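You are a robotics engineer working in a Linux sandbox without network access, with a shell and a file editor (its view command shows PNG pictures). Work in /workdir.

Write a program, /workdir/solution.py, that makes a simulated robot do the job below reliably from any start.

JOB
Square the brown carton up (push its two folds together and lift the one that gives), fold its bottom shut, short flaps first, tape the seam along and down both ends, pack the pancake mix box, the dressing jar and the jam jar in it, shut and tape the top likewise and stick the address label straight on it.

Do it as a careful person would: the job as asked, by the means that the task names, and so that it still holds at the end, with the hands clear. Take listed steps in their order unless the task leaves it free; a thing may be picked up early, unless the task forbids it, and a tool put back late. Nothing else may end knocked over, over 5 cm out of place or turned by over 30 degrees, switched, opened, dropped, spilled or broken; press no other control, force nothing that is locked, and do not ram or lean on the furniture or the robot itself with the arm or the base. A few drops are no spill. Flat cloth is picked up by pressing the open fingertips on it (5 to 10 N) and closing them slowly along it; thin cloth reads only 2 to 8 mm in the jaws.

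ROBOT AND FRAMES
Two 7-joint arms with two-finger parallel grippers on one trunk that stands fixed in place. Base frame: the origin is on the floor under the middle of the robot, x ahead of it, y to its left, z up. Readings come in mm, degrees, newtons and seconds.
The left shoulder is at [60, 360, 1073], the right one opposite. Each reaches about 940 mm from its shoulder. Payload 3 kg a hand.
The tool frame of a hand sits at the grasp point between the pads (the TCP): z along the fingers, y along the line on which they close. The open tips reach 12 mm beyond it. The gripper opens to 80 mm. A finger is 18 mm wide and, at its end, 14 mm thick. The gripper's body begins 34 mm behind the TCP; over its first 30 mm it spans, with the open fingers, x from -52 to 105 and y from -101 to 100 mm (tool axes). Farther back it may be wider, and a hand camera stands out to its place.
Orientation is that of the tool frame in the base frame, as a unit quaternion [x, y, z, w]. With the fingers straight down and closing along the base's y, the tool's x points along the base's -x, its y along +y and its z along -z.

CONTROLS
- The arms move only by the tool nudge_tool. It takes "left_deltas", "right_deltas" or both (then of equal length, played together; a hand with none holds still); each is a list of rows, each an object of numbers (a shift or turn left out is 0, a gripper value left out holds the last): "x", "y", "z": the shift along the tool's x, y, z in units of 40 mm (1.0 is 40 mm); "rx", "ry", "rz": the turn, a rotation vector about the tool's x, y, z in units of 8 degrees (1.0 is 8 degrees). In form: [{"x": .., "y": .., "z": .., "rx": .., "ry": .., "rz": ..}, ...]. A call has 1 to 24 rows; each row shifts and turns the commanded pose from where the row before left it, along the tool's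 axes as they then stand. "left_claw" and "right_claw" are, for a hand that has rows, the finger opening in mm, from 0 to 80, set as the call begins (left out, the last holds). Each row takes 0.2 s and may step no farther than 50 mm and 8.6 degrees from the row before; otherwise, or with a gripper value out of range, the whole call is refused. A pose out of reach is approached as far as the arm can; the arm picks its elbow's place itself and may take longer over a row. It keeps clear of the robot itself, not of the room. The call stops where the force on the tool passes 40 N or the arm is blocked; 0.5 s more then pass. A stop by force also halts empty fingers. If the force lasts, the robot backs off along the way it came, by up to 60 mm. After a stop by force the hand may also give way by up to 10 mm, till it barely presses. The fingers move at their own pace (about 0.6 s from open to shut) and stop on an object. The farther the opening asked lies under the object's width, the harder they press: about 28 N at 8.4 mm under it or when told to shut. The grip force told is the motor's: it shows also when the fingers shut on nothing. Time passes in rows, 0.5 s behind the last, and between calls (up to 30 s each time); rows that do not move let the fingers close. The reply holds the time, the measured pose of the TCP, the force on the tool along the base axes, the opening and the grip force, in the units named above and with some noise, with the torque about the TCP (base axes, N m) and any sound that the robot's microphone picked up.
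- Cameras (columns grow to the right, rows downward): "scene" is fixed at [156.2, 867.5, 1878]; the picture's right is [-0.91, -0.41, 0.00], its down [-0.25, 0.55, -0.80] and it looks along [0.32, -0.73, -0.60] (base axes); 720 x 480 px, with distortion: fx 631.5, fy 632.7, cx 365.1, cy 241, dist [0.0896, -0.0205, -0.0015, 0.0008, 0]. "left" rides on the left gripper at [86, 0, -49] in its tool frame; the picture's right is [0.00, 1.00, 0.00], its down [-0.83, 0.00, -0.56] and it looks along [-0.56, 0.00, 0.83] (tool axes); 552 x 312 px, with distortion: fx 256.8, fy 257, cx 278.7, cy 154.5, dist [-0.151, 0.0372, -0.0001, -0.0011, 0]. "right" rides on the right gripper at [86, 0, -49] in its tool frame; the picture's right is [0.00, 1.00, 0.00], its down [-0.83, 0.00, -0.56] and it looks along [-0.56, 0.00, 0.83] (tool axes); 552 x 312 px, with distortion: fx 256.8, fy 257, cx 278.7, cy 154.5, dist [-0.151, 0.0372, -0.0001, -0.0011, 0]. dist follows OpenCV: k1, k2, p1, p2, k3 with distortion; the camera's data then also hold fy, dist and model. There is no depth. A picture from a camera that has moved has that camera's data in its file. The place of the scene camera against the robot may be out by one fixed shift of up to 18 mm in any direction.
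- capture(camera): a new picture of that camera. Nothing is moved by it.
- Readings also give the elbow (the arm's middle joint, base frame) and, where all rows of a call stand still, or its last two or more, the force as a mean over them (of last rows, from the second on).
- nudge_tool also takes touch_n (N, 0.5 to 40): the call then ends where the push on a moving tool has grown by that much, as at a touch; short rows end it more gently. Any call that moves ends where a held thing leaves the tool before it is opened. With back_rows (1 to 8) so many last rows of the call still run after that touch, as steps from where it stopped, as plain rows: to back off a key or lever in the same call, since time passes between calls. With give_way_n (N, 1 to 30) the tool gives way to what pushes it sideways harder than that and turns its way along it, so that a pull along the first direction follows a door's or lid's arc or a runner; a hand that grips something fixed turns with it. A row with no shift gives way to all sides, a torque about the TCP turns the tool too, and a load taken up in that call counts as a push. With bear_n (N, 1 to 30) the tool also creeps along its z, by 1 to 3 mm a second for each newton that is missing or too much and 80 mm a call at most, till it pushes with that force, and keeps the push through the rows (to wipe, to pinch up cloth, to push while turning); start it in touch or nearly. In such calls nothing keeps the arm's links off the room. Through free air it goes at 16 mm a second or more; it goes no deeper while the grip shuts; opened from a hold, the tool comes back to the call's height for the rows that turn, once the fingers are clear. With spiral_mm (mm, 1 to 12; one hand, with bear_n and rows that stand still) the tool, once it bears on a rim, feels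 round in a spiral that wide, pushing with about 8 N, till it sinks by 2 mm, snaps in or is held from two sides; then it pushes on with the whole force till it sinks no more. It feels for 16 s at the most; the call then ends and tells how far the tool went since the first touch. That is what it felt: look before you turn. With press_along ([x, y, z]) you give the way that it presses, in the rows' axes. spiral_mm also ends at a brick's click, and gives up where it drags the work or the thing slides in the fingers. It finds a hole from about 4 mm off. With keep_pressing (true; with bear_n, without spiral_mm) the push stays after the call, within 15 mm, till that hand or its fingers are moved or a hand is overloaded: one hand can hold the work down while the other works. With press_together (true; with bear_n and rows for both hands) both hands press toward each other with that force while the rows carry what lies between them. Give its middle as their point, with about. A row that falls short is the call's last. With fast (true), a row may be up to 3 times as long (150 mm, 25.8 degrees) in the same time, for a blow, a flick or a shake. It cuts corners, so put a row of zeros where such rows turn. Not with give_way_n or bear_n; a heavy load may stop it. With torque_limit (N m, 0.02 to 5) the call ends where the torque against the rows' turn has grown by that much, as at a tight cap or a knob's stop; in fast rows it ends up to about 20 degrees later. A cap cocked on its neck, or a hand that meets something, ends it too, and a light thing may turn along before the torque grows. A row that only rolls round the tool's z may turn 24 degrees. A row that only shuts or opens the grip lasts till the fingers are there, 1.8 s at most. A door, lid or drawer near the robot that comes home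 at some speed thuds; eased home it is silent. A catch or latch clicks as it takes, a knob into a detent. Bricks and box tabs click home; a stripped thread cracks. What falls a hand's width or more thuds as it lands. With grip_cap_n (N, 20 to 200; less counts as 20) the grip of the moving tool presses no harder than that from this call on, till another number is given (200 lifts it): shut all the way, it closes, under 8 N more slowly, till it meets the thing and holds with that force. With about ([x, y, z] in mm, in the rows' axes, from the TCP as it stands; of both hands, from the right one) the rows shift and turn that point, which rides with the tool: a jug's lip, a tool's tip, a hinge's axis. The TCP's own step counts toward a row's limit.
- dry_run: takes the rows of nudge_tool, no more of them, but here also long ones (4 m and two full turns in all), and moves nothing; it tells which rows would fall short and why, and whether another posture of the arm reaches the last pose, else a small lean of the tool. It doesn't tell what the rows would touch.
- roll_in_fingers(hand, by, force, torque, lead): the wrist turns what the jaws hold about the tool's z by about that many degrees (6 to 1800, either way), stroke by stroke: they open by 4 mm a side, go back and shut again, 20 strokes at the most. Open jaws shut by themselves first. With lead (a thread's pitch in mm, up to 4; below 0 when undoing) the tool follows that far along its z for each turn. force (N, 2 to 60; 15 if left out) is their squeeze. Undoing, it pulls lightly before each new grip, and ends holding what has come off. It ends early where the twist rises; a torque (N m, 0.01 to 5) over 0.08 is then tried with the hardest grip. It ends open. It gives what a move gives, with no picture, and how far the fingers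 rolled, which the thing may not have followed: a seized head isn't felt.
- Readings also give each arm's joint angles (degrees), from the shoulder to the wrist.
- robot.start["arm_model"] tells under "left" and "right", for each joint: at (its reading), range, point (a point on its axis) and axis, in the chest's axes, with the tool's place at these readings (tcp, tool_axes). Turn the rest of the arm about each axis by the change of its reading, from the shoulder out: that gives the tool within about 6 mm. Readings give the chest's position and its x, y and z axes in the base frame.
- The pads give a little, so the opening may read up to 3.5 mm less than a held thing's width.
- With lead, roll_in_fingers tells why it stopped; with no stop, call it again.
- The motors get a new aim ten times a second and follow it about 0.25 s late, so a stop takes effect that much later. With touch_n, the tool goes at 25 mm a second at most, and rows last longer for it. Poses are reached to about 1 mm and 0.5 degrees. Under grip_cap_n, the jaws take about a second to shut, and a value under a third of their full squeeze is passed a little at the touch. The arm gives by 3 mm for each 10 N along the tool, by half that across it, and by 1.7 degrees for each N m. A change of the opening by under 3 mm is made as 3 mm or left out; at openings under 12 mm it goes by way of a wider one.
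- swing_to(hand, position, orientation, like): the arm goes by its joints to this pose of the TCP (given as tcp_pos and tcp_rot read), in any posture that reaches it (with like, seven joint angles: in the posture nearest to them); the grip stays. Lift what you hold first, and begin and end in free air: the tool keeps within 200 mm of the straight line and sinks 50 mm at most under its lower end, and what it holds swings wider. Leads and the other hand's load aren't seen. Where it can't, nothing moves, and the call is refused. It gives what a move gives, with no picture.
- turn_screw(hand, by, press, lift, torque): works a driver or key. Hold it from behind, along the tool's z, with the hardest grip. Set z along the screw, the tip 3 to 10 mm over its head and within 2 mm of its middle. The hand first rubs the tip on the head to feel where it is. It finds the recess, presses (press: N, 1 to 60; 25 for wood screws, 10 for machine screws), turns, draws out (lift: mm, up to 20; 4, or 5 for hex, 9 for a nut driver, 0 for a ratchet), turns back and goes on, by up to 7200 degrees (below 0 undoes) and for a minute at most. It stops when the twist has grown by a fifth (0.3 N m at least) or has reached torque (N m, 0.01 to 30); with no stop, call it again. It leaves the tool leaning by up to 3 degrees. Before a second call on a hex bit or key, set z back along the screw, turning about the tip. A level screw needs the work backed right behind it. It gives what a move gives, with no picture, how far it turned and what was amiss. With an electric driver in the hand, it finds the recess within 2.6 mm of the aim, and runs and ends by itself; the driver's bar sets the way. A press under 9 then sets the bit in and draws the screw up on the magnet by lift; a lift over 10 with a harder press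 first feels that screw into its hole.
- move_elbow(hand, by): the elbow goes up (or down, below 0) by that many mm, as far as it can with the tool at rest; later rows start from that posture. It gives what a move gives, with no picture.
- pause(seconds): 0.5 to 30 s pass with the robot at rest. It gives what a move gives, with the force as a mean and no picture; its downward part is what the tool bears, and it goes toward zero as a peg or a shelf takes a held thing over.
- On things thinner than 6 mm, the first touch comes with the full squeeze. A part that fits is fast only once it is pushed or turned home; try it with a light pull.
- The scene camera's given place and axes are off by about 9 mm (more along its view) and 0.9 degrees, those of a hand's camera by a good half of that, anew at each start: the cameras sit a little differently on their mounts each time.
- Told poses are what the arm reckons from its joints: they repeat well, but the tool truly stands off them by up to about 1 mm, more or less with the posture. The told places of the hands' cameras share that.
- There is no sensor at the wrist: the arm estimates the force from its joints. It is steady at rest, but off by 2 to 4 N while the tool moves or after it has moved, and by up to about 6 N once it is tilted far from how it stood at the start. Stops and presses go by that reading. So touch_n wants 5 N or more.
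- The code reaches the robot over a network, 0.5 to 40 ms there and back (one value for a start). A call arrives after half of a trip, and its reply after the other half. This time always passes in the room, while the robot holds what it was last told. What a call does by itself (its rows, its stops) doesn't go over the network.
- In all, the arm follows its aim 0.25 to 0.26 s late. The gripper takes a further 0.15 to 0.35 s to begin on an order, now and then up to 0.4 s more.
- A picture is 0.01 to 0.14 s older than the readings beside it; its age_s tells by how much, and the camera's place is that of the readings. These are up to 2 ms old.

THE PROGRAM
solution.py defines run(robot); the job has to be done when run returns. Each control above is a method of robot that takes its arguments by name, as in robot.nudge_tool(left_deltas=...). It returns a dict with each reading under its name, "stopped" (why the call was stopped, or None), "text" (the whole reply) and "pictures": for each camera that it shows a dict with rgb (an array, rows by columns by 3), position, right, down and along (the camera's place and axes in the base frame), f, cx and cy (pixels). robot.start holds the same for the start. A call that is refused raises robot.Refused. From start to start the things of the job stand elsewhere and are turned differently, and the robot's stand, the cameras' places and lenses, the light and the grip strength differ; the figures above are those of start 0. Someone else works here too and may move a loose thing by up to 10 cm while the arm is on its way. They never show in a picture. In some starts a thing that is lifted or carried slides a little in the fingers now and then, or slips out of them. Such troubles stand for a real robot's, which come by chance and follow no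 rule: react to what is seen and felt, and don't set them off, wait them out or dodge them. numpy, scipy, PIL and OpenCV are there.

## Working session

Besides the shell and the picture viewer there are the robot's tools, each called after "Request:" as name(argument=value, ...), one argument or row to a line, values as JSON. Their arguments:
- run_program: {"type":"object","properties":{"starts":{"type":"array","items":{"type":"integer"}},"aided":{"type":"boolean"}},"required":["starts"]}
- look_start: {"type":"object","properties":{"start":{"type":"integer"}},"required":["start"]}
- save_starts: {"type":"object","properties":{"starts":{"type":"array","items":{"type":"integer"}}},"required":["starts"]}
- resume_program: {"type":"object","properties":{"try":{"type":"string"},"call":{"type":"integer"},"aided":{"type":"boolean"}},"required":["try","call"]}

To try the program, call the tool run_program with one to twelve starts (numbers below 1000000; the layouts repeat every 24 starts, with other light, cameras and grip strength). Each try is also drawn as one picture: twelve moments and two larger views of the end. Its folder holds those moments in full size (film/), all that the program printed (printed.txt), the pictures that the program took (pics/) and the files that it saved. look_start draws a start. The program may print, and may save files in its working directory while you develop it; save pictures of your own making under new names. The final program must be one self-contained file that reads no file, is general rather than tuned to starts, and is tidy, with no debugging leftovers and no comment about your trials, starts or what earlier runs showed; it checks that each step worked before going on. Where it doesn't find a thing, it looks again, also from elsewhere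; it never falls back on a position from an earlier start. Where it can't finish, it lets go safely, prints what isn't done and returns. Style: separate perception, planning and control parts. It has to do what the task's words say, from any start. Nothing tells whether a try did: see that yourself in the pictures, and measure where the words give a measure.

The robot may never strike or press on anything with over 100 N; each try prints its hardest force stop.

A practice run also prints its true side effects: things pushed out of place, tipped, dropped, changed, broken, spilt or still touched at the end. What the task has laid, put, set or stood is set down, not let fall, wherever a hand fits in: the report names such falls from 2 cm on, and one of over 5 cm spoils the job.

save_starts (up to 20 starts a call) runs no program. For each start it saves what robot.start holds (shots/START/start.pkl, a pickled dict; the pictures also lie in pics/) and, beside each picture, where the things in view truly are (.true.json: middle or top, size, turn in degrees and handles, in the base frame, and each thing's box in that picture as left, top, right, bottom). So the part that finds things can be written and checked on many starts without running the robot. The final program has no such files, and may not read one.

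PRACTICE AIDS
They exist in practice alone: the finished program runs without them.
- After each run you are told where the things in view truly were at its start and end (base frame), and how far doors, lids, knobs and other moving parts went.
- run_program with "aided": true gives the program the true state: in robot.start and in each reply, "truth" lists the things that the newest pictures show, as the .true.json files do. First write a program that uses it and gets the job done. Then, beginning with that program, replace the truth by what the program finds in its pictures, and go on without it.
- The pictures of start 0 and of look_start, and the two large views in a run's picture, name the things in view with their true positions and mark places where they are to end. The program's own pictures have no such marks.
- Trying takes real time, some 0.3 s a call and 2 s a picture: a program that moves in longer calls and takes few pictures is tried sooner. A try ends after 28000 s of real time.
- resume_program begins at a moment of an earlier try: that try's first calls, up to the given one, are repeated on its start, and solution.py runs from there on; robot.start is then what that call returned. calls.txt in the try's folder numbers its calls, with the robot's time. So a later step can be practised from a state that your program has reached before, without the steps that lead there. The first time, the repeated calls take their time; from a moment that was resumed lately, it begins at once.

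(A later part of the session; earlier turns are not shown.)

```bash
cd /workdir && cat src/45_choices.py
```

```text
# =============================================================================================
# Planning: where to work and how to take things
# =============================================================================================

BEST_SITE = vec(648, -215, 0)          # where both hands reach all of the carton best
FOLD_OFFSET = (-20, -110, 0)           # where the carton is squared up, from there
PARKS = {'left': Pose((400, 230, 1100), DOWN), 'right': Pose((430, -520, 1100), DOWN)}
UPRIGHT_REACH, KNOB_REACH = 790, 900   # from the shoulder: with the fingers straight down, and to the gun's knob
OUTLINES = {name: np.vstack([solid.surface(30) for solid in SHAPES[name]]) for name in (*GOODS, GUN)}
PACKING_LEANS = {PANCAKE: 15, DRESSING: -14, JAM: -14}
SHIFTING_LEANS = (0, -14, 14, -28, 28)
CARRYING_HEIGHTS = (16, JAR_HEIGHT + 14, 2 * ON_BOTTOM + FLAP + 14)
SLOTS = {PANCAKE: 0, DRESSING: 60, JAM: -60}      # along the carton


def hand_balls(poses, opening=0):
    balls = np.vstack([HAND_BALLS, finger_balls(opening)])
    return np.vstack([np.column_stack([pose.outer(balls[:, :3]), balls[:, 3]]) for pose in poses])


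GRIPPING_BALLS = np.vstack([(*GUN_GRIP, 0), hand_balls([GUN_HOLD, GUN_HOLD.raised(60)], 50)])      # in the gun's frame


def ball_room(balls, solids):
    return float(clearance(balls[:, :3], solids, balls[:, 3]))


def hand_room(poses, solids, opening=0):
    return ball_room(hand_balls(poses, opening), solids)


def gap(name, place, solids):
    return float(clearance(place.outer(OUTLINES[name]), solids))


class Slides:
    """The easiest ways by which the gun slides and turns, on a grid of places round the one it has."""

    STEPS, HALF = vec(10, 10, 8), np.array((36, 36, 16))

    def __init__(self, start, solids, toll):
        """toll tells for places of the gun's knob how much they are to be avoided."""
        self.start, self.knob, shape = start, start.outer(GUN_HUB), 2 * self.HALF + 1
        self.changes = (np.indices(shape).reshape(3, -1).T - self.HALF) * self.STEPS
        self.gaps = self.measure(solids)
        tolls = 1 + (np.maximum(16 - self.gaps, 0) / 4) ** 3 + toll(self.knob + self.changes * (1, 1, 0))
        tolls[(np.abs(self.changes) == self.HALF * self.STEPS).any(axis=1)] = 1e4
        moves = np.array([move for move in itertools.product((-1, 0, 1), repeat=3) if any(move)])
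        lengths = np.linalg.norm(moves * self.STEPS * (1, 1, 2), axis=1)
        graph = sparse.spdiags(np.outer(lengths, tolls), moves @ (shape[1] * shape[2], shape[2], 1), len(tolls), len(tolls))
        self.costs, self.previous = sparse.csgraph.dijkstra(graph.tocsr(), indices=len(tolls) // 2, return_predecessors=True)

    def measure(self, solids):
        """The gun's distance to the solids at each place, read from a map with 2 mm to the pixel."""
        free = np.ones((600, 600), np.uint8)
        for corners in (solid.corners() - self.knob for solid in solids):
            if corners[:, 2].min() < 10:
                cv2.fillConvexPoly(free, cv2.convexHull(np.rint(corners[:, 1::-1] / 2 + 300).astype(np.int32)), 0)
        distances, layers = 2 * cv2.distanceTransform(free, cv2.DIST_L2, 5) - 2, []
        for change in self.changes[:2 * self.HALF[2] + 1]:
            pixels = np.rint((shifted(self.start, change, self.knob).outer(OUTLINES[GUN]) - self.knob)[:, :2] / 2 + 300).astype(int)
            layers.append(np.min([distances[i:i + 361:5, j:j + 361:5] for i, j in np.unique(pixels, axis=0)], axis=0))
        return np.stack(layers, axis=-1).ravel()

    def place(self, cell):
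        return shifted(self.start, self.changes[cell], self.knob)

    def carried(self, points, cells):
        """Where points of the gun are at each of these places."""
        changes, points = self.changes[cells], self.start.outer(points) - self.knob
        angles = np.radians(changes[:, 2, None, None])
        return (points * (1, 1, 0) * np.cos(angles) + np.cross(Z, points) * np.sin(angles) + points * Z
                + self.knob + (changes * (1, 1, 0))[:, None])

    def nearest(self, place):
        change = (*(place.outer(GUN_HUB) - self.knob)[:2], wrap(place.yaw - self.start.yaw))
        return np.linalg.norm(self.changes - change, axis=1).argmin()

    def way(self, cell):
        """The places on the way to one of the grid, with the corners rounded."""
        cells = [cell]
        while self.previous[cells[-1]] >= 0:
            cells.append(self.previous[cells[-1]])
        changes = self.changes[cells[::-1]]
        changes[1:-1] = (changes[:-2] + changes[1:-1] + changes[2:]) / 3
        return [shifted(self.start, change, self.knob) for change in (*changes[:-1:2], changes[-1])]


class Planner:
    """Chooses places and grasps that suit the room and the arms."""

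    def __init__(self, arms, room):
        self.arms, self.room = arms, room

    def on_table(self, points):
        """How far inside the table's edges the outermost of these points is."""
        inside = vec(TABLE_DEPTH, TABLE_WIDTH) / 2 - np.abs(self.room.places[TABLE].inner(points)[..., :2])
        return inside.min(axis=(-2, -1))

    def out_from(self, hand, point):
        return (point - self.arms[hand].shoulder) * (1, 1, 0)

    def best(self, paths, *handled, hand='right', opening=0, enough=Routes.GOOD + 4):
        """The path that the arm can follow best."""
        solids, best = self.room.solids(*handled), (0, None)
        for path in paths:
            rating = min(self.arms[hand].best_rating(path, solids, finger_balls(opening)), 0.1 if self.room.bars(path[0]) else 99)
            if rating > best[0]:
                best = rating, path
            if rating >= enough:
                break
        if best[1] is None:
            raise Trouble('the %s hand cannot reach there' % hand)
        return best[1]

    @staticmethod
    def slide(name, start, goal, solids):
        """The places through which a thing slides to a goal without meeting these solids, or None."""
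        least = min(10, *(gap(name, place, solids) - 2 for place in (start, goal)))
        middle, across = start.toward(goal, 0.5), np.cross(Z, unit(goal.p - start.p + 1e-6 * X))
        for bend in (0, -20, 20, -40, 40, -70, 70):
            way = between(start, middle.moved(across * bend), 4)[:-1] + between(middle.moved(across * bend), goal, 4)
            if clearance(np.vstack([place.outer(OUTLINES[name]) for place in way]), solids) >= least:
                return way
        return None

    # ---- the places of the carton

    def site(self):
        """Where the carton is to stand: as near the best place as the table allows."""
        table = self.room.places[TABLE]
        corners = block((-LENGTH / 2, LENGTH / 2), (-WIDTH / 2, WIDTH / 2), (0, 0)).corners()
        site = Pose(BEST_SITE).at_height(table.p[2])
        return site.moved(table.x * max(0, -TABLE_DEPTH / 2 - table.inner(site.outer(corners))[:, 0].min()))

    def fold_goal(self):
        site = self.site()
        goal = site @ Pose(FOLD_OFFSET)
        return goal.moved(self.room.places[TABLE].x * max(0, 10 - self.on_table(goal.outer([(-40, -105, 0), (-40, 105, 0)]))))

    def foldable(self, floor, spare):
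        """Whether both hands get at the folds of the flat carton here, with so much to spare."""
        poses = fold_grip(floor, 2, -7, -7)
        room = min(hand_room(poses.values(), self.obstacles(CARTON, *GOODS), 30) - 5,
                   830 - np.linalg.norm(self.out_from('left', poses['left'].p)),
                   self.on_table(floor.outer([(0, -LENGTH / 2, 0), (0, LENGTH / 2, 0)])) - 25,
                   25 - abs(floor.yaw))
        return room >= spare and self.arms['left'].best_rating(fold_lift(floor, self.fold_goal())['left'][::3]) > 8 + spare / 2

    def fold_start(self):
        """Where to slide the flat carton so that both hands get at its folds."""
        now, goal = self.room.carton.floor(), self.fold_goal()
        fixed = self.room.solids(CARTON, TABLE, *GOODS)
        outline = now.inner(np.vstack([solid.surface(60) for solid in self.room.carton.solids()]))
        places = [Pose.upright(goal.at(ahead, aside, 0), yaw) for ahead in range(-30, 91, 15) for aside in range(50, 231, 15)
                  for yaw in np.clip(now.yaw + vec(0, -10, 10, -20), -15, 15)]
        places.sort(key=lambda place: 2 * (place.p - goal.p) @ goal.y + place.distance_to(now) + 3 * place.angle_to(now))
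        least = min(5, clearance(now.outer(outline), fixed) - 1)
        for place in places:
            if all(clearance(pose.outer(outline), fixed) >= least for pose in between(now, place)) and self.foldable(place, 12):
                return place
        raise Trouble('there is no room to square the carton up')

    def working_space(self, flat=None):
        """Balls that fill what the carton and the hands sweep low over the table; flat is where the flat carton is slid."""
        site, now = self.site(), self.room.carton
        standing, upright = Carton(site.raised(ON_FLAPS)), Carton(site.raised(ON_BOTTOM))
        cartons, poses = [now] + [upright.changed(upper=(angle, 0, angle, 0)) for angle in (-100, -135)], []
        if flat is not None:
            goal = self.fold_goal()
            cartons += [Carton.lying(pose, 2) for pose in between(now.floor(), flat, 4)]
            cartons += [Carton.lying(pose, skew) for pose, skew in zip(between(flat, goal, 3), (20, 40, 65, 90))]
            cartons += [Carton(pose) for pose in standing_up(cartons[-1], site)[::2]]
            poses += fold_approach(flat)['left'] + fold_lift(flat, goal)['left'][::2] + fold_release(goal)
        if flat is not None or now.pose.p[2] > upright.pose.p[2] + 20:
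            cartons += [Carton(site.moved(site.x * ahead).raised(ON_BOTTOM), lower=SHUT) for ahead in (-30, 30)]
            for stage in (standing if flat is not None else now, tipped(standing, site)):
                poses += [pose for paths in quarter_turn(stage, site) for pose in paths['left']]
        poses += [long_spread(upright, angle)['left'] for angle in (-100, -135)]
        poses += [Taping(standing.lid()).far(Taping.FAR_STOPS[0], bite) for bite in (-7, 5)]
        points = np.vstack([solid.surface(40) for carton in cartons for solid in carton.solids()])
        balls = np.vstack([hand_balls(poses, 30), np.column_stack([points, np.full(len(points), 6.0)])])
        return balls[balls[:, 2] - balls[:, 3] < site.p[2] + JAR_HEIGHT + 25]

    # ---- the goods

    def reaches(self, hand, pose, spare=0):
        """Whether a grasp is within the arm's reach, which grows as the hand leans toward its shoulder."""
        outward = self.out_from(hand, pose.p)
        return np.linalg.norm(outward) + spare < UPRIGHT_REACH + 165 * (pose.z @ unit(outward))

    def grasps(self, hand, name, place, leans, solids, spare=0, along=0):
        """The grasps of a good at a place that are within reach and clear of these solids, with so much to spare."""
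        inward = bearing(-self.out_from(hand, place.p))
        sides = [place.yaw, place.yaw + 180] if name == PANCAKE else [inward + by for by in range(-180, 180, 20)]
        sides.sort(key=lambda side: abs(wrap(side - inward)))
        for lean, side in itertools.product(leans, sides):
            grasp = good_grasp(name, place.moved(place.x * along), heading(side), lean)
            if (self.reaches(hand, grasp, spare) and not self.room.bars(grasp.raised(90))
                    and hand_room([grasp, grasp.raised(40), grasp.raised(90)], solids, 76) > 2 + spare / 2):
                yield grasp

    def any_grasps(self, name, solids):
        """The hands and grasps for shifting a good.  The pancake box is taken off its middle only if need be."""
        for offsets in ((0,), (-20, 20), (-32, 32)) if name == PANCAKE else ((0,),):
            found = [(hand, grasp) for lean in SHIFTING_LEANS for hand in ('right', 'left') for along in offsets
                     for grasp in self.grasps(hand, name, self.room.places[name], [lean], solids, along=along)]
            if found:
                break
        return found

    def obstacles(self, *but):
        return [solid for solid in self.room.solids(*but) if not solid.support]

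    def in_way(self, name, place, space, margin=6):
        return ball_room(space, [solid.placed(place) for solid in SHAPES[name]]) < margin

    def at_its_turn(self, name):
        """What will stand round a good when it is to be packed."""
        carton = self.room.carton if self.room.carton.lower == SHUT else Carton(self.site().raised(ON_BOTTOM), lower=SHUT)
        if carton.upper[LEFT] > -30:
            carton = carton.changed(upper=(-68, 0, -68, 0))
        return self.obstacles(CARTON, *GOODS[:GOODS.index(name) + 1]) + carton.solids()

    def packable(self, name, place, spare=0):
        """Whether the right hand will be able to take a good at this place as it has to for packing."""
        return any(self.grasps('right', name, place, [PACKING_LEANS[name]], self.at_its_turn(name), spare))

    def takeable(self, name, place, spare=0):
        """Whether a hand will be able to take a good at this place in some way."""
        solids = self.at_its_turn(name)
        return any(any(self.grasps(hand, name, place, SHIFTING_LEANS, solids, spare)) for hand in HANDS)

    def spare_places(self, name):
        """Free places on the table for a good, the nearest first.  The right side is needed till the carton is upright."""
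        table, now = self.room.places[TABLE], self.room.places[name]
        others = self.obstacles(name)
        spots = np.array([table.at(x, y, 0) for x in np.arange(-TABLE_DEPTH / 2, TABLE_DEPTH / 2, 15)
                          for y in np.arange(-TABLE_WIDTH / 4, TABLE_WIDTH / 2, 15)])
        spots = spots[(clearance(spots[:, None] + 8 * Z, others) > 45) & ((spots[:, 1] > BEST_SITE[1]) | (self.room.carton.lower == SHUT))]
        places = [Pose.upright(spot, now.yaw + by) for spot in spots for by in ((0, -30, 30, -60, 60, 90) if name == PANCAKE else (0,))]
        places.sort(key=lambda place: place.distance_to(now) + abs(wrap(place.yaw - now.yaw)))
        return (place for place in places if self.on_table(place.outer(OUTLINES[name])) > 10 and gap(name, place, others) > 24)

    def shifting(self, name, *wishes):
        """The hand and path that take a good to the nearest place that meets the first wish that can be met.

        The path begins above the good, goes down to it and ends with the good set down."""
        now, solids = self.room.places[name], self.obstacles(name)
        grasps = self.any_grasps(name, solids)
        for wish in wishes if grasps else ():
            tried = []
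            for place in self.spare_places(name):
                if len(tried) > 30 or any(place.distance_to(old) + place.angle_to(old) < 25 for old in tried) or not wish(place):
                    continue
                tried.append(place)
                ways = (self.slide(name, now.raised(height), place.raised(height), solids) for height in CARRYING_HEIGHTS)
                way = next(filter(None, ways), None)
                for hand, grasp in grasps if way else ():
                    path = [grasp.raised(90)] + riding(grasp, [now] + way + [place])
                    if (self.reaches(hand, path[-1]) and hand_room(path[1:] + [path[-1].raised(45)], solids, 66) > 2
                            and hand_room(path[2:-1], self.room.carton.solids(), 66) > 8
                            and self.arms[hand].best_rating(path, self.room.solids(name), finger_balls(70)) > 4):
                        return hand, path
        raise Trouble('the %s cannot be set aside' % name)

    def clearing(self, name, space):
        """The shift that takes a good out of the working space, if possible to where it can be packed from."""
        def aside(place):
            return not self.in_way(name, place, space, 16)

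        return self.shifting(name, lambda place: aside(place) and self.packable(name, place, 8),
                             lambda place: aside(place) and self.takeable(name, place, 8), aside)

    def fetching(self, name, space):
        """The shift that takes a good to where it can be packed from."""
        now = self.room.places[name]
        return self.shifting(name, lambda place: place.distance_to(now) > 20 and not self.in_way(name, place, space)
                             and self.packable(name, place, 14))

    def freeing(self, name, blocked, space):
        """The shift that takes a good away from another one, which the hands do not get at."""
        near = [solid.placed(self.room.places[blocked]) for solid in SHAPES[blocked]]
        least = gap(name, self.room.places[name], near) + 45
        return self.shifting(name, lambda place: gap(name, place, near) > least and not self.in_way(name, place, space))

    def packing(self, name):
        """The path that puts a good in the open carton.

        The pancake box goes in the middle, where the hand's body just fits lengthwise; it passes the flaps askew."""
        box = self.room.carton.pose
        slot = box @ Pose((SLOTS[name], 0, 2 * CARD - ON_BOTTOM))
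        sides = [box.y, -box.y] if name == PANCAKE else [-box.x * np.sign(SLOTS[name])]
        rim = box.at(0, 0, LONG_HINGE)[2]
        clear = rim + FLAP + 12 + (PANCAKE_SIZE[2] if name == PANCAKE else JAR_HEIGHT)

        def paths():
            lean, others = PACKING_LEANS[name], self.obstacles(name)
            for grasp in self.grasps('right', name, self.room.places[name], [lean], others):
                for side, askew in itertools.product(sides, (35, -35) if name == PANCAKE else (0,)):
                    put, entry = (good_grasp(name, slot, turn(Z, by) @ side, lean) for by in (0, askew))
                    lowering = [entry.at_height(rim + 25), put.at_height(rim + 5), put]
                    for crossing in crossings(grasp.at_height(clear), entry.at_height(clear)):
                        yield [grasp.raised(90), grasp] + crossing + lowering
        return 'right', self.best(paths(), name, CARTON, opening=70)

    # ---- the tape gun

    def grip_room(self, balls):
        """How much room the hand has at the gun's handle, from where GRIPPING_BALLS are; below 0 it cannot take the gun."""
        spare = UPRIGHT_REACH - 2 - np.linalg.norm((balls[..., 0, :] - self.arms['right'].shoulder)[..., :2], axis=-1)
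        return np.minimum(spare, clearance(balls, self.obstacles(GUN), GRIPPING_BALLS[:, 3]) - 2)

    def gun_ready(self):
        return self.grip_room(self.room.places[GUN].outer(GRIPPING_BALLS[:, :3])) >= 0

    def gun_slides(self):
        def toll(knobs):
            beyond = np.linalg.norm((knobs - self.arms['right'].shoulder)[:, :2], axis=1) - KNOB_REACH + 20
            return np.maximum(beyond, 0) / 10 + np.maximum(110 - self.on_table(knobs[:, None]), 0)
        return Slides(self.room.places[GUN], self.obstacles(GUN), toll)

    def gun_returning(self, home):
        slides = self.gun_slides()
        way = slides.way(slides.nearest(home))
        return way[:max(1, len(way) - 1)] + [home]

    def gun_fetching(self):
        """The gun's slide to a near place with room to take it by the handle."""
        slides, arm = self.gun_slides(), self.arms['right']
        cells = np.flatnonzero((slides.costs < 2500) & (slides.gaps > 3) & (slides.costs > 0))
        cells = cells[np.linalg.norm(self.out_from('right', slides.carried([GUN_GRIP], cells)[:, 0]), axis=1) < UPRIGHT_REACH]
        cells = cells[np.argsort(slides.costs[cells])[:6000]]
        room = np.minimum(self.grip_room(slides.carried(GRIPPING_BALLS[:, :3], cells)), slides.gaps[cells])
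        order, failed = np.argsort(slides.costs[cells] + 30 * np.maximum(14 - room, 0)), []
        for cell in cells[order][room[order] > 3]:
            if len(failed) < 20 and slides.changes[cell, 2] not in failed:
                grip, way = slides.place(cell) @ GUN_HOLD, slides.way(cell)
                if arm.best_rating([grip.raised(90), grip], self.room.solids(GUN), finger_balls(50)) > 4 and any(self.gun_holds(way[-2:], 0)):
                    return way
                failed.append(slides.changes[cell, 2])
        raise Trouble('there is no room to take the tape gun')

    def gun_holds(self, way, short):
        """The hand's paths that take the gun along a way: high above it, just above it, on it all the way, and up."""
        far = max(way, key=lambda place: np.linalg.norm(self.out_from('right', place.outer(GUN_HUB))))
        outward, fixed = bearing(self.out_from('right', far.outer(GUN_HUB))), self.obstacles(GUN)
        for lean, aside in itertools.product((22, 32, 41, 49, 10), (0, -15, 15, -30, 30, -50, 50)):
            path = riding(hub_hold(far, outward + aside, lean, short), [far] + way)[1:]
            if all(self.reaches('right', pose) for pose in path) and hand_room(path + [path[0].raised(30), path[-1].raised(30)], fixed, 50) > 4:
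                yield [path[0].raised(130), path[0].raised(12)] + path + [path[-1].raised(50)]

    def gun_dragging(self, way):
        """The path that takes the gun as far along a way as one hold does, and whether that is a pinch of its knob."""
        for short, count in itertools.product((0, 24, 34, 43), range(len(way), 1, -1)):
            length = way[0].distance_to(way[count - 1]) + way[0].angle_to(way[count - 1])
            if (count == len(way) or length > 20) and (not short or count == 2 or length < 60):
                try:
                    return self.best(self.gun_holds(way[:count], short), GUN, opening=50, enough=8), not short
                except Trouble:
                    continue
        raise Trouble('the right hand cannot slide the tape gun')

    # ---- the label

    def peeling(self):
        """The path that peels the label off.  If one posture of the arm will do for both, it goes on to the laying."""
        feeder, lid = self.room.places[FEEDER], self.room.carton.lid()
        try:
            return 'right', self.best((label_peeling(feeder, camera) + label_laying(lid, camera) for camera in (-1, 1)), FEEDER, CARTON, enough=99)
        except Trouble:
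            return 'right', self.best((label_peeling(feeder, camera) for camera in (-1, 1)), FEEDER, enough=99)
```

```bash
cd /workdir && sed -n '/^class Taping/,/^def [a-z_]*label\|^# ---- the label/p' src/40_plans.py | head -130; grep -n "GUN_\|HANDLE\|ROLLER" src/15_things.py src/40_plans.py | head -30; cat src/50_body.py
```

```text
class Taping:
    """The hand's poses for laying a strip on a lid, with a gun that has sunk so far out of the fingers.

    The roller goes up the far end, along the seam and down the near end.  A bite is how far it is sent into the card."""

    END = LENGTH / 2 + CARD
    FAR_STOPS, NEAR_STOPS = (-44, -27, -9), (-28, -44, -48)          # heights against the lid

    def __init__(self, lid, sunk=0, bite=5):
        self.lid, self.hold, self.gap = lid, GUN_HOLD.raised(sunk), ROLLER_RADIUS - bite

    def hand(self, along, height, pitch):
        """The roller's middle is at this place over the seam, and the gun's handle is raised by pitch."""
        forward, up = self.lid.x * cos(pitch) - Z * sin(pitch), self.lid.x * sin(pitch) + Z * cos(pitch)
        return Pose.touching(self.lid.at(along, 0, height), np.column_stack([forward, up, np.cross(forward, up)]), GUN_ROLLER) @ self.hold

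    def far(self, height, bite):
        return self.hand(self.END + ROLLER_RADIUS - bite, height, 88)

    def near(self, height, bite):
        return self.hand(-self.END - ROLLER_RADIUS + bite, height, -15)

    def approach(self):
        return [self.far(self.FAR_STOPS[0] + 100, -20), self.far(self.FAR_STOPS[0], -7)]

    def far_corner(self, bite):
        return [self.hand(self.END + ramp(a, (0, 90), (ROLLER_RADIUS - bite, self.gap)) * cos(a), self.gap * sin(a), ramp(a, (0, 90), (88, 75)))
                for a in span(0, 90, 15)]

    def seam(self):
        return [self.hand(along, self.gap, ramp(along, (-self.END, self.END), (35, 75))) for along in span(self.END, -self.END, 12)]

    def near_corner(self, bite):
        return [self.hand(-self.END - (ROLLER_RADIUS - bite) * sin(a), self.gap * cos(a), ramp(a, (0, 90), (35, -15))) for a in span(10, 90, 10)]

    def cut(self):
        """The roller backs off the near end and the handle rises, till the blade faces the wall."""
        return [self.hand(-135, -46, pitch) for pitch in span(-15, 55, 7)]

    def halves(self):
        """The whole way, before and after the holding hand has stepped aside."""
        return (self.approach() + [self.far(self.FAR_STOPS[0], 5)] + self.far_corner(5) + self.seam()[:5],
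                self.seam()[5:] + self.near_corner(5) + [self.near(self.NEAR_STOPS[-1], 5)] + self.cut())


# ---- labelling

LABEL_ASIDE = 36         # from the seam
LABEL_LIFTS = ((0, 10), (8, 30), (25, 60), (45, 90), (50, 130))          # of its free end: ahead and up
PEELING_POSES = 2 + len(LABEL_LIFTS)
LABEL_BALLS = np.array([(x, 0, z, radius) for x in (-20, 20) for z, radius in ((50, 22), (85, 36))], float)


def label_hold(frame, point, pitch, camera):
src/15_things.py:82:GUN_HUB, GUN_ROLLER, GUN_GRIP = vec(37.5, 12.5, 53), vec(141.5, -49, 27), vec(-32, -17, 29)
src/15_things.py:83:ROLLER_RADIUS, HANDLE_WIDTH, KNOB_WIDTH, TAPE_WIDTH = 12.5, 22, 27.5, 48
src/15_things.py:93:    GUN: [Solid(Pose(GUN_HUB * (1, 1, 0) + 28 * Z, turn(Z, angle)), (105, 34, 56)) for angle in range(0, 180, 36)]
src/40_plans.py:205:GUN_HOLD = Pose(GUN_GRIP, axes(-Z, -X))
src/40_plans.py:217:        self.lid, self.hold, self.gap = lid, GUN_HOLD.raised(sunk), ROLLER_RADIUS - bite
src/40_plans.py:222:        return Pose.touching(self.lid.at(along, 0, height), np.column_stack([forward, up, np.cross(forward, up)]), GUN_ROLLER) @ self.hold
src/40_plans.py:225:        return self.hand(self.END + ROLLER_RADIUS - bite, height, 88)
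src/40_plans.py:228:        return self.hand(-self.END - ROLLER_RADIUS + bite, height, -15)
src/40_plans.py:234:        return [self.hand(self.END + ramp(a, (0, 90), (ROLLER_RADIUS - bite, self.gap)) * cos(a), self.gap * sin(a), ramp(a, (0, 90), (88, 75)))
src/40_plans.py:241:        return [self.hand(-self.END - (ROLLER_RADIUS - bite) * sin(a), self.gap * cos(a), ramp(a, (0, 90), (35, -15))) for a in span(10, 90, 10)]
src/40_plans.py:300:    return Pose.touching(gun.outer(GUN_HUB) + outward * ahead - Z * depth, leaning(outward, lean), TIP_FAR_SIDE)
# =============================================================================================
# Control: moving the arms
# =============================================================================================

class Refusal(Trouble):
    """The robot would not do what it was asked, and has not moved."""


class NoWay(Trouble):
    """A hand finds no way through free air."""


class Body:
    """The robot's readings and its plain moves."""

    ROWS = 24           # in one call

    def __init__(self, robot):
        self.robot = robot
        self.reading = dict(robot.start)
        self.aim = {hand: self.pose(hand) for hand in HANDS}
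        self.sounds = []

    def ask(self, control, **arguments):
        try:
            reply = getattr(self.robot, control)(**arguments)
        except self.robot.Refused as refusal:
            raise Refusal('the robot refused: %s' % refusal) from refusal
        self.reading.update(reply)
        self.sounds += [word for line in re.findall('^heard.*', reply['text'], re.MULTILINE) for word in re.findall('rip|snap', line)]
        if reply['stopped']:
            self.aim = {hand: self.pose(hand) for hand in HANDS}
            if 'touch_n' not in arguments:
                raise Trouble(reply['stopped'])
        return reply

    def hear(self):
        """The sounds of the tape since they were last asked for."""
        sounds, self.sounds = self.sounds, []
        return sounds

    def pose(self, hand):
        *axis, w = self.reading[hand + '_tcp_rot']
        size = np.linalg.norm(axis) + 1e-12
        return Pose(self.reading[hand + '_tcp_pos'], from_rotvec(np.array(axis) / size * 2 * math.atan2(size, w)))

    def force(self, hand):
        return np.array(self.reading[hand + '_contact_force'], float)

    def joints(self, hand):
        return np.array([self.reading[hand + '_joint angles']], float)

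    def opening(self, hand):
        return self.reading[hand + '_width']

    @staticmethod
    def rows(start, path):
        rows = []
        for before, after in zip([start] + path, path):
            change = before.inverse() @ after
            values = np.concatenate([change.p / 40, np.degrees(to_rotvec(change.R)) / 8])
            rows.append(dict(zip(('x', 'y', 'z', 'rx', 'ry', 'rz'), values.tolist())))
        return rows

    def move(self, paths, step=45, swivel=8, claws=None, **options):
        """Takes the hands through equally long lists of poses.  Returns whether a touch ended the move."""
        hands = list(paths)
        filled = dict(zip(hands, subdivide([[self.aim[hand]] + list(paths[hand]) for hand in hands], step, swivel)))
        openings = {hand + '_claw': float(width) for hand, width in (claws or {}).items()}
        for first in range(0, len(filled[hands[0]]), self.ROWS):
            parts = {hand: filled[hand][first:first + self.ROWS] for hand in hands}
            deltas = {hand + '_deltas': self.rows(self.aim[hand], parts[hand]) for hand in hands}
            reply = self.ask('nudge_tool', **deltas, **openings, **options)
            if reply['stopped']:
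                return True
            short = [hand for hand in hands if self.pose(hand).angle_to(parts[hand][-1]) > 8
                     or self.pose(hand).distance_to(parts[hand][-1]) > (12 if hand + ' hand out of reach' in reply['text'] else 22)]
            self.aim.update({hand: self.pose(hand) if hand in short else parts[hand][-1] for hand in hands})
            if short:
                raise Trouble('the %s hand fell short' % short[0])
        return False

    def go(self, hand, *path, claw=None, **options):
        return self.move({hand: path}, claws=None if claw is None else {hand: claw}, **options)

    def settle(self, hand, trust=0):
        """Rows only tell changes, so the aim strays.  A hand in free air shows where it is, and less surely how it is turned."""
        self.aim[hand] = Pose(self.pose(hand).p, self.aim[hand].toward(self.pose(hand), trust).R)

    def grip(self, hand, width):
        self.ask('nudge_tool', **{hand + '_deltas': [{}], hand + '_claw': float(width)})
        return self.opening(hand)

    def picture(self, hand):
        return self.ask('capture', camera=hand)['pictures'][hand]

    def rest(self, seconds=0.5):
        self.ask('pause', seconds=seconds)

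    def swing(self, hand, pose, posture):
        """Takes an arm to a posture.  Returns whether the robot would."""
        spin = to_rotvec(pose.R)
        angle = np.linalg.norm(spin) + 1e-12
        quaternion = (spin / angle * math.sin(angle / 2)).tolist() + [math.cos(angle / 2)]
        try:
            self.ask('swing_to', hand=hand, position=pose.p.tolist(), orientation=quaternion, like=posture.tolist())
        except Refusal:
            return False
        self.aim[hand] = self.pose(hand)
        return True

    def falls_short(self, hand, path):
        """Whether the robot itself expects this hand to fall short somewhere on a path."""
        rows = self.rows(self.aim[hand], list(path)[:self.ROWS])
        try:
            return 'fall short' in self.robot.dry_run(**{hand + '_deltas': rows})['text']
        except self.robot.Refused:
            return False


class Mover:
    """Brings a hand through free air to where a path begins, in a posture that can follow the path."""

    def __init__(self, body, room):
        self.body, self.room = body, room
        chest = Pose(body.reading['chest position'], np.array(body.reading['chest axes'], float).T)
        self.arms = {hand: Arm(body.reading['arm_model'][hand], chest) for hand in HANDS}
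        self.loads = {hand: NO_LOAD for hand in HANDS}

    def other_arm(self, hand, spare=0):
        """The other arm's balls; the robot keeps a little farther off the thick links."""
        middles, radii = self.arms[OTHER[hand]].balls(self.body.joints(OTHER[hand]), self.carried(OTHER[hand]))
        return middles, radii + spare + 6 * (radii > 45)

    def reach(self, hand, path, handled=(), claw=None, step=45, beside=None, later=()):
        """Goes to path[0], if need be by way of the parking place.

        The rest of the path may touch the things in handled.  It has to pass the other arm, or the balls beside.
        The poses in later come after it, once the other arm has moved."""
        if claw is not None and abs(claw - self.body.opening(hand)) > 3:
            self.body.grip(hand, claw)
        solids, beside = self.room.solids(*handled), beside or self.other_arm(hand, 0 if len(path) > 1 else 20)

        def rate(q):
            rating = self.arms[hand].rate(q, path, solids, self.carried(hand), beside) - (0 if len(path) > 1 else 8)
            return np.minimum(rating, self.arms[hand].rate(q, [*path, *later], solids, self.carried(hand))) if later else rating
        if not self.travel(hand, path[0], rate, step) or len(path) > 1 and rate(self.body.joints(hand))[0] < -3:
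            feasible = rate(self.arms[hand].postures(path[0])).max(initial=0) > 0
            if not (feasible and self.park(hand, step) and self.travel(hand, path[0], rate, step)):
                self.room.barred += path[:1] * (len(path) > 1)
                raise NoWay('the %s hand finds no way there' % hand)

    def park(self, hand, step=45):
        """Takes a hand out of the way, with its arm in a plain posture."""
        def rate(q):
            return np.maximum(40 - np.abs(q[:, [2, 4]]).max(axis=1) / 2, 1)
        for _ in range(6):
            if self.travel(hand, PARKS[hand], rate, step):
                return True
            freer = self.routes(hand).escape()
            if not freer:
                break
            self.body.go(hand, freer, step=10)
        return False

    def carried(self, hand):
        return np.vstack([self.loads[hand], finger_balls(self.body.opening(hand))])

    def routes(self, hand):
        return Routes(self.arms[hand], self.body.joints(hand), self.body.aim[hand], self.room.solids(), self.carried(hand), self.other_arm(hand))

    def travel(self, hand, goal, rate, step):
        """Takes the best route to a pose.  Returns whether there was one."""
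        body, refused = self.body, []
        for before, posture, after in self.routes(hand).toward(goal, rate):
            if posture is not None:
                body.go(hand, *before, step=step)
                if body.swing(hand, after[0], posture):
                    break
                refused.append((before, posture, after))
            elif not body.falls_short(hand, after):
                break
        else:
            if not refused:
                return False
            before, posture, after = refused[0]
            body.go(hand, *before, step=step)
            if not (self.swing_toward(hand, posture) and body.swing(hand, after[0], posture)):
                return False
        body.go(hand, *after, step=step)
        body.settle(hand, 0 if len(self.loads[hand]) else 0.3)
        return True

    def swing_toward(self, hand, posture):
        """Does most of a swing that the robot will not do at once, in short stages.  Returns whether it would."""
        start = self.body.joints(hand)[0]
        stages = start + np.outer((0.2, 0.4, 0.6, 0.8), posture - start)
        return all(self.body.swing(hand, Pose(p, R), q) for q, p, R in zip(stages, *self.arms[hand].chain(stages)[:2]))

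    def reach_both(self, paths, handled, claws):
        """Brings both hands to where their paths begin, in postures that leave room for each other."""
        paths = {hand: paths[hand][:1] + filled for hand, filled in zip(paths, subdivide(list(paths.values()), *STRIDE))}
        left, right = self.arms['left'], self.arms['right']
        postures = left.postures(paths['left'][0])
        ratings = left.rate(postures, paths['left'], self.room.solids(*handled))
        if ratings.max(initial=0) <= 0:
            raise Trouble('the left hand cannot reach there')
        likely = postures[[np.argmax(ratings - np.abs(postures - self.body.joints('left')).max(axis=1) / 20)]]
        self.reach('right', paths['right'], handled, claws['right'], beside=left.sweep(likely, paths['left']))
        self.reach('left', paths['left'], handled, claws['left'], beside=right.sweep(self.body.joints('right'), paths['right']))
```

```bash
cd /workdir && grep -nE "TROUBLE|FAIL|DONE|stopped|THUD|SHORT|NOTE" runs/089_start62/log.txt | cut -c1-200; echo; grep -nE "TROUBLE|FAIL|DONE|stopped|THUD|SHORT|NOTE" runs/089_start69/log.txt | cut -c1-200; cat tmp/t27.py
```

```text
7:  NOTE lift (array([ 1.4, 15.5,  1.5]), array([ -2.4, -15.8,   0.7]))
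8:  NOTE lift (array([ 0.2, 11.3,  0.6]), array([-1.2, -8.9,  2.6]))
24:  NOTE sunk (np.float64(0.1), np.float64(3.2), array([-20.5, -21.3]))
26:  NOTE rips ([(False, 4.5), (False, 6.0), (False, 7)], 'rrrrrrrrrrrr', True, np.float64(4.5), [])
29:  NOTE cut (18, ['snap'])
31:  TROUBLE the tape has not stuck all along the seam and down both ends [('close', 2410), ('tape', 2596)]
37:  NOTE sunk (np.float64(-20.6), np.float64(-89.1), array([-20.6, -21.2]))
42:  NOTE sunk (np.float64(5.1), np.float64(26.8), array([-21.9, -23.3]))
47:  NOTE sunk (np.float64(8.2), np.float64(39.9), array([-21.5, -23.8]))
52:  NOTE sunk (np.float64(0.4), np.float64(4.4), array([-22.6, -24.4]))
54:  NOTE rips ([(False, 4.5), (False, 6.0), (False, 7)], 'rrrrrrrrrrrr', True, np.float64(6.0), [])
57:  NOTE cut (20, ['snap'])
59:  TROUBLE the tape has not stuck all along the seam and down both ends [('close', 2410), ('tape', 2596)]
65:  NOTE sunk (np.float64(0.2), np.float64(8.7), array([-21. , -21.8]))
67:  NOTE rips ([(False, 4.5), (False, 6.0), (False, 7)], 'rrrrrrrrrrr', True, np.float64(7.5), [])
70:  NOTE cut (22, ['rip', 'snap'])
72:  TROUBLE the tape has not stuck all along the seam and down both ends [('close', 2410), ('tape', 2596)]
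73:FAIL the tape has not stuck all along the seam and down both ends

11:  NOTE lift (array([-6.1, 17.4, -2.7]), array([  6.3, -17.6,   0.5]))
12:  NOTE lift (array([-0.7,  9.2, -2.5]), array([ 2.2, -8.1,  1.3]))
28:  TROUBLE stopped in row 24 (right hand): the held thing left the tool; the commanded pose is now the measured one [('close', 2410), ('tape', 2586), ('bring_gun', 2519), ('reach', 1917), ('travel',
39:  TROUBLE the tape gun is not to be seen [('close', 2401), ('stage_gun', 2492), ('find', 2061)]
50:  TROUBLE the tape gun is not to be seen [('close', 2401), ('stage_gun', 2492), ('find', 2061)]
51:FAIL the tape gun is not to be seen
import sys; sys.argv.append('-v')
exec(open('/workdir/dev/fake.py').read().split("if __name__")[0])
exec(open('/workdir/dev/top.py').read())
r, job = from_look('085_start27', 40)
print(r.q, r.w)
try: job.open_out(); print('ok', r.moves)
except Trouble as e: print('T', e)
ims=[top(job.room)]
r, job = from_look('085_start33', 73)
print(r.q, r.w, job.body.aim['right'].p)
feeder, lid = job.room.places[FEEDER], job.room.carton.lid()
arm, solids = job.mover.arms['right'], job.room.solids(FEEDER, CARTON)
for camera in (-1,1): print(camera, [arm.best_rating(p, solids, finger_balls(0)) for p in (label_peeling(feeder, camera), label_laying(lid, camera))])
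_, peel = job.planner.peeling()
path = label_laying(lid, np.sign(peel[0].x @ feeder.y)); job.mover.loads['right'] = LABEL_BALLS
try: job.mover.reach('right', path, (CARTON,), step=15); print('ok')
except Trouble as e: print('T', e)
ims.append(top(job.room)); show(ims, 2)
```

```bash
cd /workdir && sed -n 20,32p runs/089_start69/log.txt | cut -c1-260; ls runs/089_start69 runs/089_start69/pics | head -80; sed -n 205,218p runs/089_start69/calls.txt; cat dev/harness.py
```

```text
   13 t304   cart 312/394 cart 164/323 [ 644.  -214.6] 0.3 [ 1 -2  0  1] 85.0   
   14 t350   cart 275/349 [ 640.7 -211. ] -0.2 [ 0 53 -1  2] 85.5   
   15 t388   cart 245/286 [ 639.6 -213.9] -0.4 [ 0 56 -1 55] 87.2   
   16 t461   cart 103/103 [ 636.1 -208.3] -1.8 [90 90 90 90] 87.8   
   17 t466 r   tape 85/86 [ 836.9 -465.1] 36   
   18 t473 r   tape 60/75 [ 836.6 -465.4] 37   
   19 t481 seat [ 0.7 -1.1 17.5] [0.4 0.3 3. ] 22.1 None
   20 t496 state [101.  60. -61.  94.  34.  31.  38.] [-62.  54.  69.  83.  23.  75.  55.]
  TROUBLE stopped in row 24 (right hand): the held thing left the tool; the commanded pose is now the measured one [('close', 2410), ('tape', 2586), ('bring_gun', 2519), ('reach', 1917), ('travel', 1960), ('asked', 2682), ('ask', 1804)]
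   21 t518 r MISS  tape 4/53 [ 773.6 -346.5] -33   
   22 t521 r MISS  tape 7/96 [ 773.6 -346.5] -33   
   23 t525 r MISS  [ 773.6 -346.5] -33   
   24 t527 r MISS  tape 2/56 [ 773.6 -346.5] -33   
runs/089_start69:
calls.txt
film
film.png
log.txt
look001.pkl
look002.pkl
look003.pkl
look004.pkl
look005.pkl
look006.pkl
look007.pkl
look008.pkl
look009.pkl
look010.pkl
look011.pkl
look012.pkl
look013.pkl
look014.pkl
look015.pkl
look016.pkl
look017.pkl
look018.pkl
look019.pkl
look020.pkl
look021.pkl
look022.pkl
look023.pkl
look024.pkl
look025.pkl
look026.pkl
look027.pkl
look028.pkl
look029.pkl
look030.pkl
look031.pkl
look032.pkl
look033.pkl
look034.pkl
look035.pkl
look036.pkl
look037.pkl
look038.pkl
look039.pkl
look040.pkl
pics
printed.txt
solution.py

runs/089_start69/pics:
000_left.json
000_left.png
000_right.json
000_right.png
000_scene.json
000_scene.png
006_right.json
006_right.png
009_right.json
009_right.png
012_right.json
012_right.png
016_right.json
016_right.png
020_right.json
020_right.png
024_right.json
024_right.png
027_right.json
027_right.png
031_right.json
031_right.png
037_right.json
037_right.png
053_right.json
053_right.png
057_right.json
057_right.png
081_right.json
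081_right.png
205 473.0 s capture
206 477.6 s nudge_tool
207 479.5 s nudge_tool
208 481.1 s nudge_tool
209 481.1 s capture
210 482.1 s capture
211 483.2 s nudge_tool
212 485.5 s nudge_tool
213 487.0 s nudge_tool
214 489.6 s dry_run
215 495.5 s nudge_tool
216 496.5 s pause
217 497.2 s nudge_tool
218 500.4 s nudge_tool

import time, json, pickle, traceback
np.set_printoptions(precision=1, suppress=True, linewidth=200)
_print = print
def print(*a):
    with open('log.txt', 'a') as f: _print(*a, file=f)
    if a and str(a[0]) in ('FAIL', 'DONE'): _print(*a)
TRUE_NAMES = {GUN: 'red tape gun', LABEL: 'address label'}
pk = lambda P: P and (P.p, P.R)
def packed_room(room):
    c = room.carton
    return dict(places={k: pk(v) for k, v in room.places.items()}, centred=1, carton=c and dict(pose=pk(c.pose), upper=c.upper, lower=c.lower, skew=c.skew, taped=c.taped))
class Logger(Eyes):
    def attach(s, job):
        s.job, s.T, s.n, s.tally, s.calls = job, {}, 0, '', 0; b = job.body; ask = b.ask
        def asked(control, **k):
            rep = ask(control, **k); s.calls += 1
            if rep.get('pictures'): s.T = {t['name']: t for t in rep.get('truth', [])}
            if rep['stopped'] and 'touch_n' not in k: print('    stopped', str(rep['stopped'])[:90], 'call', s.calls, *[(h[0], b.pose(h).p, b.force(h), b.opening(h), b.joints(h)[0].round()) for h in HANDS if h + '_deltas' in k or k.get('hand') == h])
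            if 'short' in rep['text']: print('    SHORT', [l[:200] for l in rep['text'].split('\n') if 'short' in l], rep.get('left_joint angles'), rep.get('right_joint angles'))
            if 'thud' in rep['text']: print('    THUD t%.0f' % rep['clock'])
            elif any(l.startswith('heard') and 'rip' not in l for l in rep['text'].split('\n')): print('    heard t%.0f' % rep['clock'], [l[:100] for l in rep['text'].split('\n') if l.startswith('heard')])
            return rep
        b.ask = asked
    def report(s, name, thing, views, shown, agreeing): s.tally += ' %s %d/%d' % (name[:4], agreeing.sum(), np.sum(shown))
    def keep(s, kind, name, views, prior):
        s.n += 1; j = s.job
        vs = [{**{k: v for k, v in view.items() if k != 'rgb'}, 'png': cv2.imencode('.png', view['rgb'])[1]} for view in views]
        pickle.dump(dict(kind=kind, name=name, views=vs, prior=prior, after=packed_room(s.room), truth=s.T, mount=pk(s.mounts['right']), home=pk(j.gun_home), holding=j.holding,
                         tool=pk(j.body.pose('right')), q={h: j.body.joints(h) for h in HANDS}, w={h: j.body.opening(h) for h in HANDS}, opening=j.body.opening('right'), clock=j.body.reading['clock']), open('look%03d.pkl' % s.n, 'wb'))
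        out = '  %3d t%.0f' % (s.n, j.body.reading['clock']); return out
    def off(s, name):
        t, P = s.T.get(TRUE_NAMES.get(name, name)), s.room.places.get(name)
        if not t or not P: return ''
        return 'err(%.1f %.1f %.1f)%s' % (*(P.p[:2] - t['centre'][:2]), 0 if 'jar' in name else wrap(P.yaw - t['yaw'], 90), ' TILT %s' % t['tilt'] if t['tilt'] else '')
    def carton_off(s):
        c = s.room.carton; F = [t for n, t in s.T.items() if n.endswith('flap') and 'pivot' in t]; W = [t for n, t in s.T.items() if n.endswith('wall')]
        if not F: return ''
        keys = [(k, e) for k in range(4) for e in (1, -1)]; H = np.array([c.flap(k, end=e).p for k, e in keys]); idx = [np.linalg.norm(H - t['pivot'], axis=1).argmin() for t in F]
        d = np.mean([H[i] - t['pivot'] for t, i in zip(F, idx)], axis=0); up = {keys[i][0]: t['now'] for t, i in zip(F, idx) if keys[i][1] > 0}
        return 'err%s true %s%s' % (d, ' '.join('%.0f' % up[k] if k in up else '-' for k in range(4)) if c.stands() else '', ' skew %.1f' % (180 - W[0]['now'] if 'back' in W[0]['name'] else W[0]['now']) if W else '')
    def survey(s, views):
        s.tally = ''; prior = packed_room(s.room); ok = Eyes.survey(s, views)
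        print(s.keep('survey', None, views, prior) if not ok else ' ', 'survey', len(views), ok, s.tally); return ok
    def calibrate(s, views):
        s.tally = ''; prior = packed_room(s.room); Eyes.calibrate(s, views); m = s.mounts['right']
        print(s.keep('calibrate', None, views, prior), len(views), s.tally, 'mount', m.p, np.degrees(to_rotvec(m.R)), *['%s %s %.0f' % (n[:4], P.p[:2], P.yaw) for n, P in s.room.places.items()])
    def moved(s, prior, but):
        return ' '.join('GLANCE %s %s' % (n, P.p[:2] - prior['places'][n][0][:2]) for n, P in s.room.places.items() if n != but and np.abs(P.p - prior['places'][n][0]).max() > 1)
    def locate(s, name, view, *a):
        s.tally = ''; prior = packed_room(s.room); ok = Eyes.locate(s, name, view, *a); P = s.room.places[name]; by = np.linalg.norm(P.p - prior['places'][name][0])
        print(s.keep('locate', name, [view], prior), view['hand'][0], '' if ok else 'MISS', s.tally, P.p[:2], round(P.yaw), s.off(name), 'BY %.0f' % by if by > 8 else '', s.moved(prior, name)); return ok
    def seek_label(s, view):
        s.tally = ''; P = Eyes.seek_label(s, view); t = s.T.get('address label'); lid = s.room.carton.lid()
        print(s.keep('label', LABEL, [view], packed_room(s.room)), s.tally, t and (lid.inner(t['centre']), wrap(t['yaw'] - lid.yaw, 90), t['tilt'])); return P
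    def inspect(s, views, *a):
        s.tally = ''; prior = packed_room(s.room); ok = Eyes.inspect(s, views, *a); c = s.room.carton; P = c.floor() if c.lies() else c.pose if c.stands() else pivot(c, 0); by = np.linalg.norm(c.pose.p - prior['carton']['pose'][0])
        print(s.keep('inspect', None, views, prior), '' if ok else 'MISS', s.tally, P.p[:2], '%.1f' % P.yaw, np.round(c.upper).astype(int) if c.stands() else '', '%.1f' % c.skew, s.carton_off(), 'BY %.0f' % by if by > 8 else '', s.moved(prior, None)); return ok
JOBS = []
def dev_job(robot, resume=None):
    job = Job(robot); JOBS.append(job); job.eyes = Logger(job.room); job.eyes.attach(job); b = job.body
    if resume:
        b.rest(); b.aim = {h: b.pose(h) for h in HANDS}; d = resume['after']; c = d['carton']
        job.room.places.update({n: Pose(*P) for n, P in d['places'].items()}); job.room.carton = Carton(Pose(*c['pose']), c['upper'], c['lower'], c['skew'], c.get('taped', False))
        job.eyes.mounts['right'] = Pose(*resume['mount']); job.gun_home = resume['home'] and Pose(*resume['home']); job.holding = resume['holding']
    return job
def st(job, tag=''):
    b = job.body; print(tag, 't%.0f' % b.reading['clock'], *[f"{h[0].upper()} {b.pose(h).p} F{b.force(h)} w{b.opening(h)}" for h in HANDS])
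def chk(job, tag=''):
    b = job.body; F = [b.force(h) for h in HANDS]; b.picture('scene'); print('   ', tag, job.eyes.carton_off(), *F)
def snap(job, tag):
    b = job.body; F = [b.force(h) for h in HANDS]; view = job.picture(); e = job.eyes; t = e.T.get('red tape gun' if 'right' in job.taken else 'address label')
    print(e.keep('snap', tag, [view], None), tag, *F, b.opening('right'), t and ((b.pose('right') if 'right' in job.taken else job.room.carton.lid()).inner(t['centre']), t['tilt'], round(t['yaw'])))
def note(tag, e):
    if tag != 'trouble': return print('  NOTE', tag, e)
    J = JOBS[-1]; print(J.eyes.keep('trouble', str(e), [], None), 'state', *[J.body.joints(h)[0].round() for h in HANDS])
    print('  TROUBLE', e, [(f.name, f.lineno) for f in traceback.extract_tb(e.__traceback__)[1:] if f.name not in ('go', 'move', 'expect')])
def steps(job, first=0, last=99):
    for k, (task, step) in list(enumerate(job.steps()))[first:last + 1]:
        print('==', k, step.__name__, round(job.body.reading['clock']), 'call', job.eyes.calls)
        try: complaint = job.attempt(step)
        except Exception as e: complaint = traceback.format_exc()
        if complaint: print('FAIL', complaint); st(job); job.body.picture('scene'); return
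    if last > 90: job.let_go(); print('DONE', round(job.body.reading['clock']))

def ends(job):
    c = job.room.carton; lid = c.lid()
    for az, sl, x in ((lid.yaw + 10, 55, -108), (lid.yaw + 165, 38, 108)):
        for a, s in ((0, 0), (-25, 0), (25, -8), (-50, -8)):
            if possible(lambda: job.mover.reach('right', [viewpoint(lid.at(x, 0, -45), az + a, sl + s, 230)], claw=80)):
                print(job.eyes.keep('end', 'near' if x < 0 else 'far', [job.picture()], None), 'end', x); break
def watch_tape(job):
    close = job.close
    def closed():
        close(); ends(job)
    closed.__name__ = 'close'; job.close = closed
```

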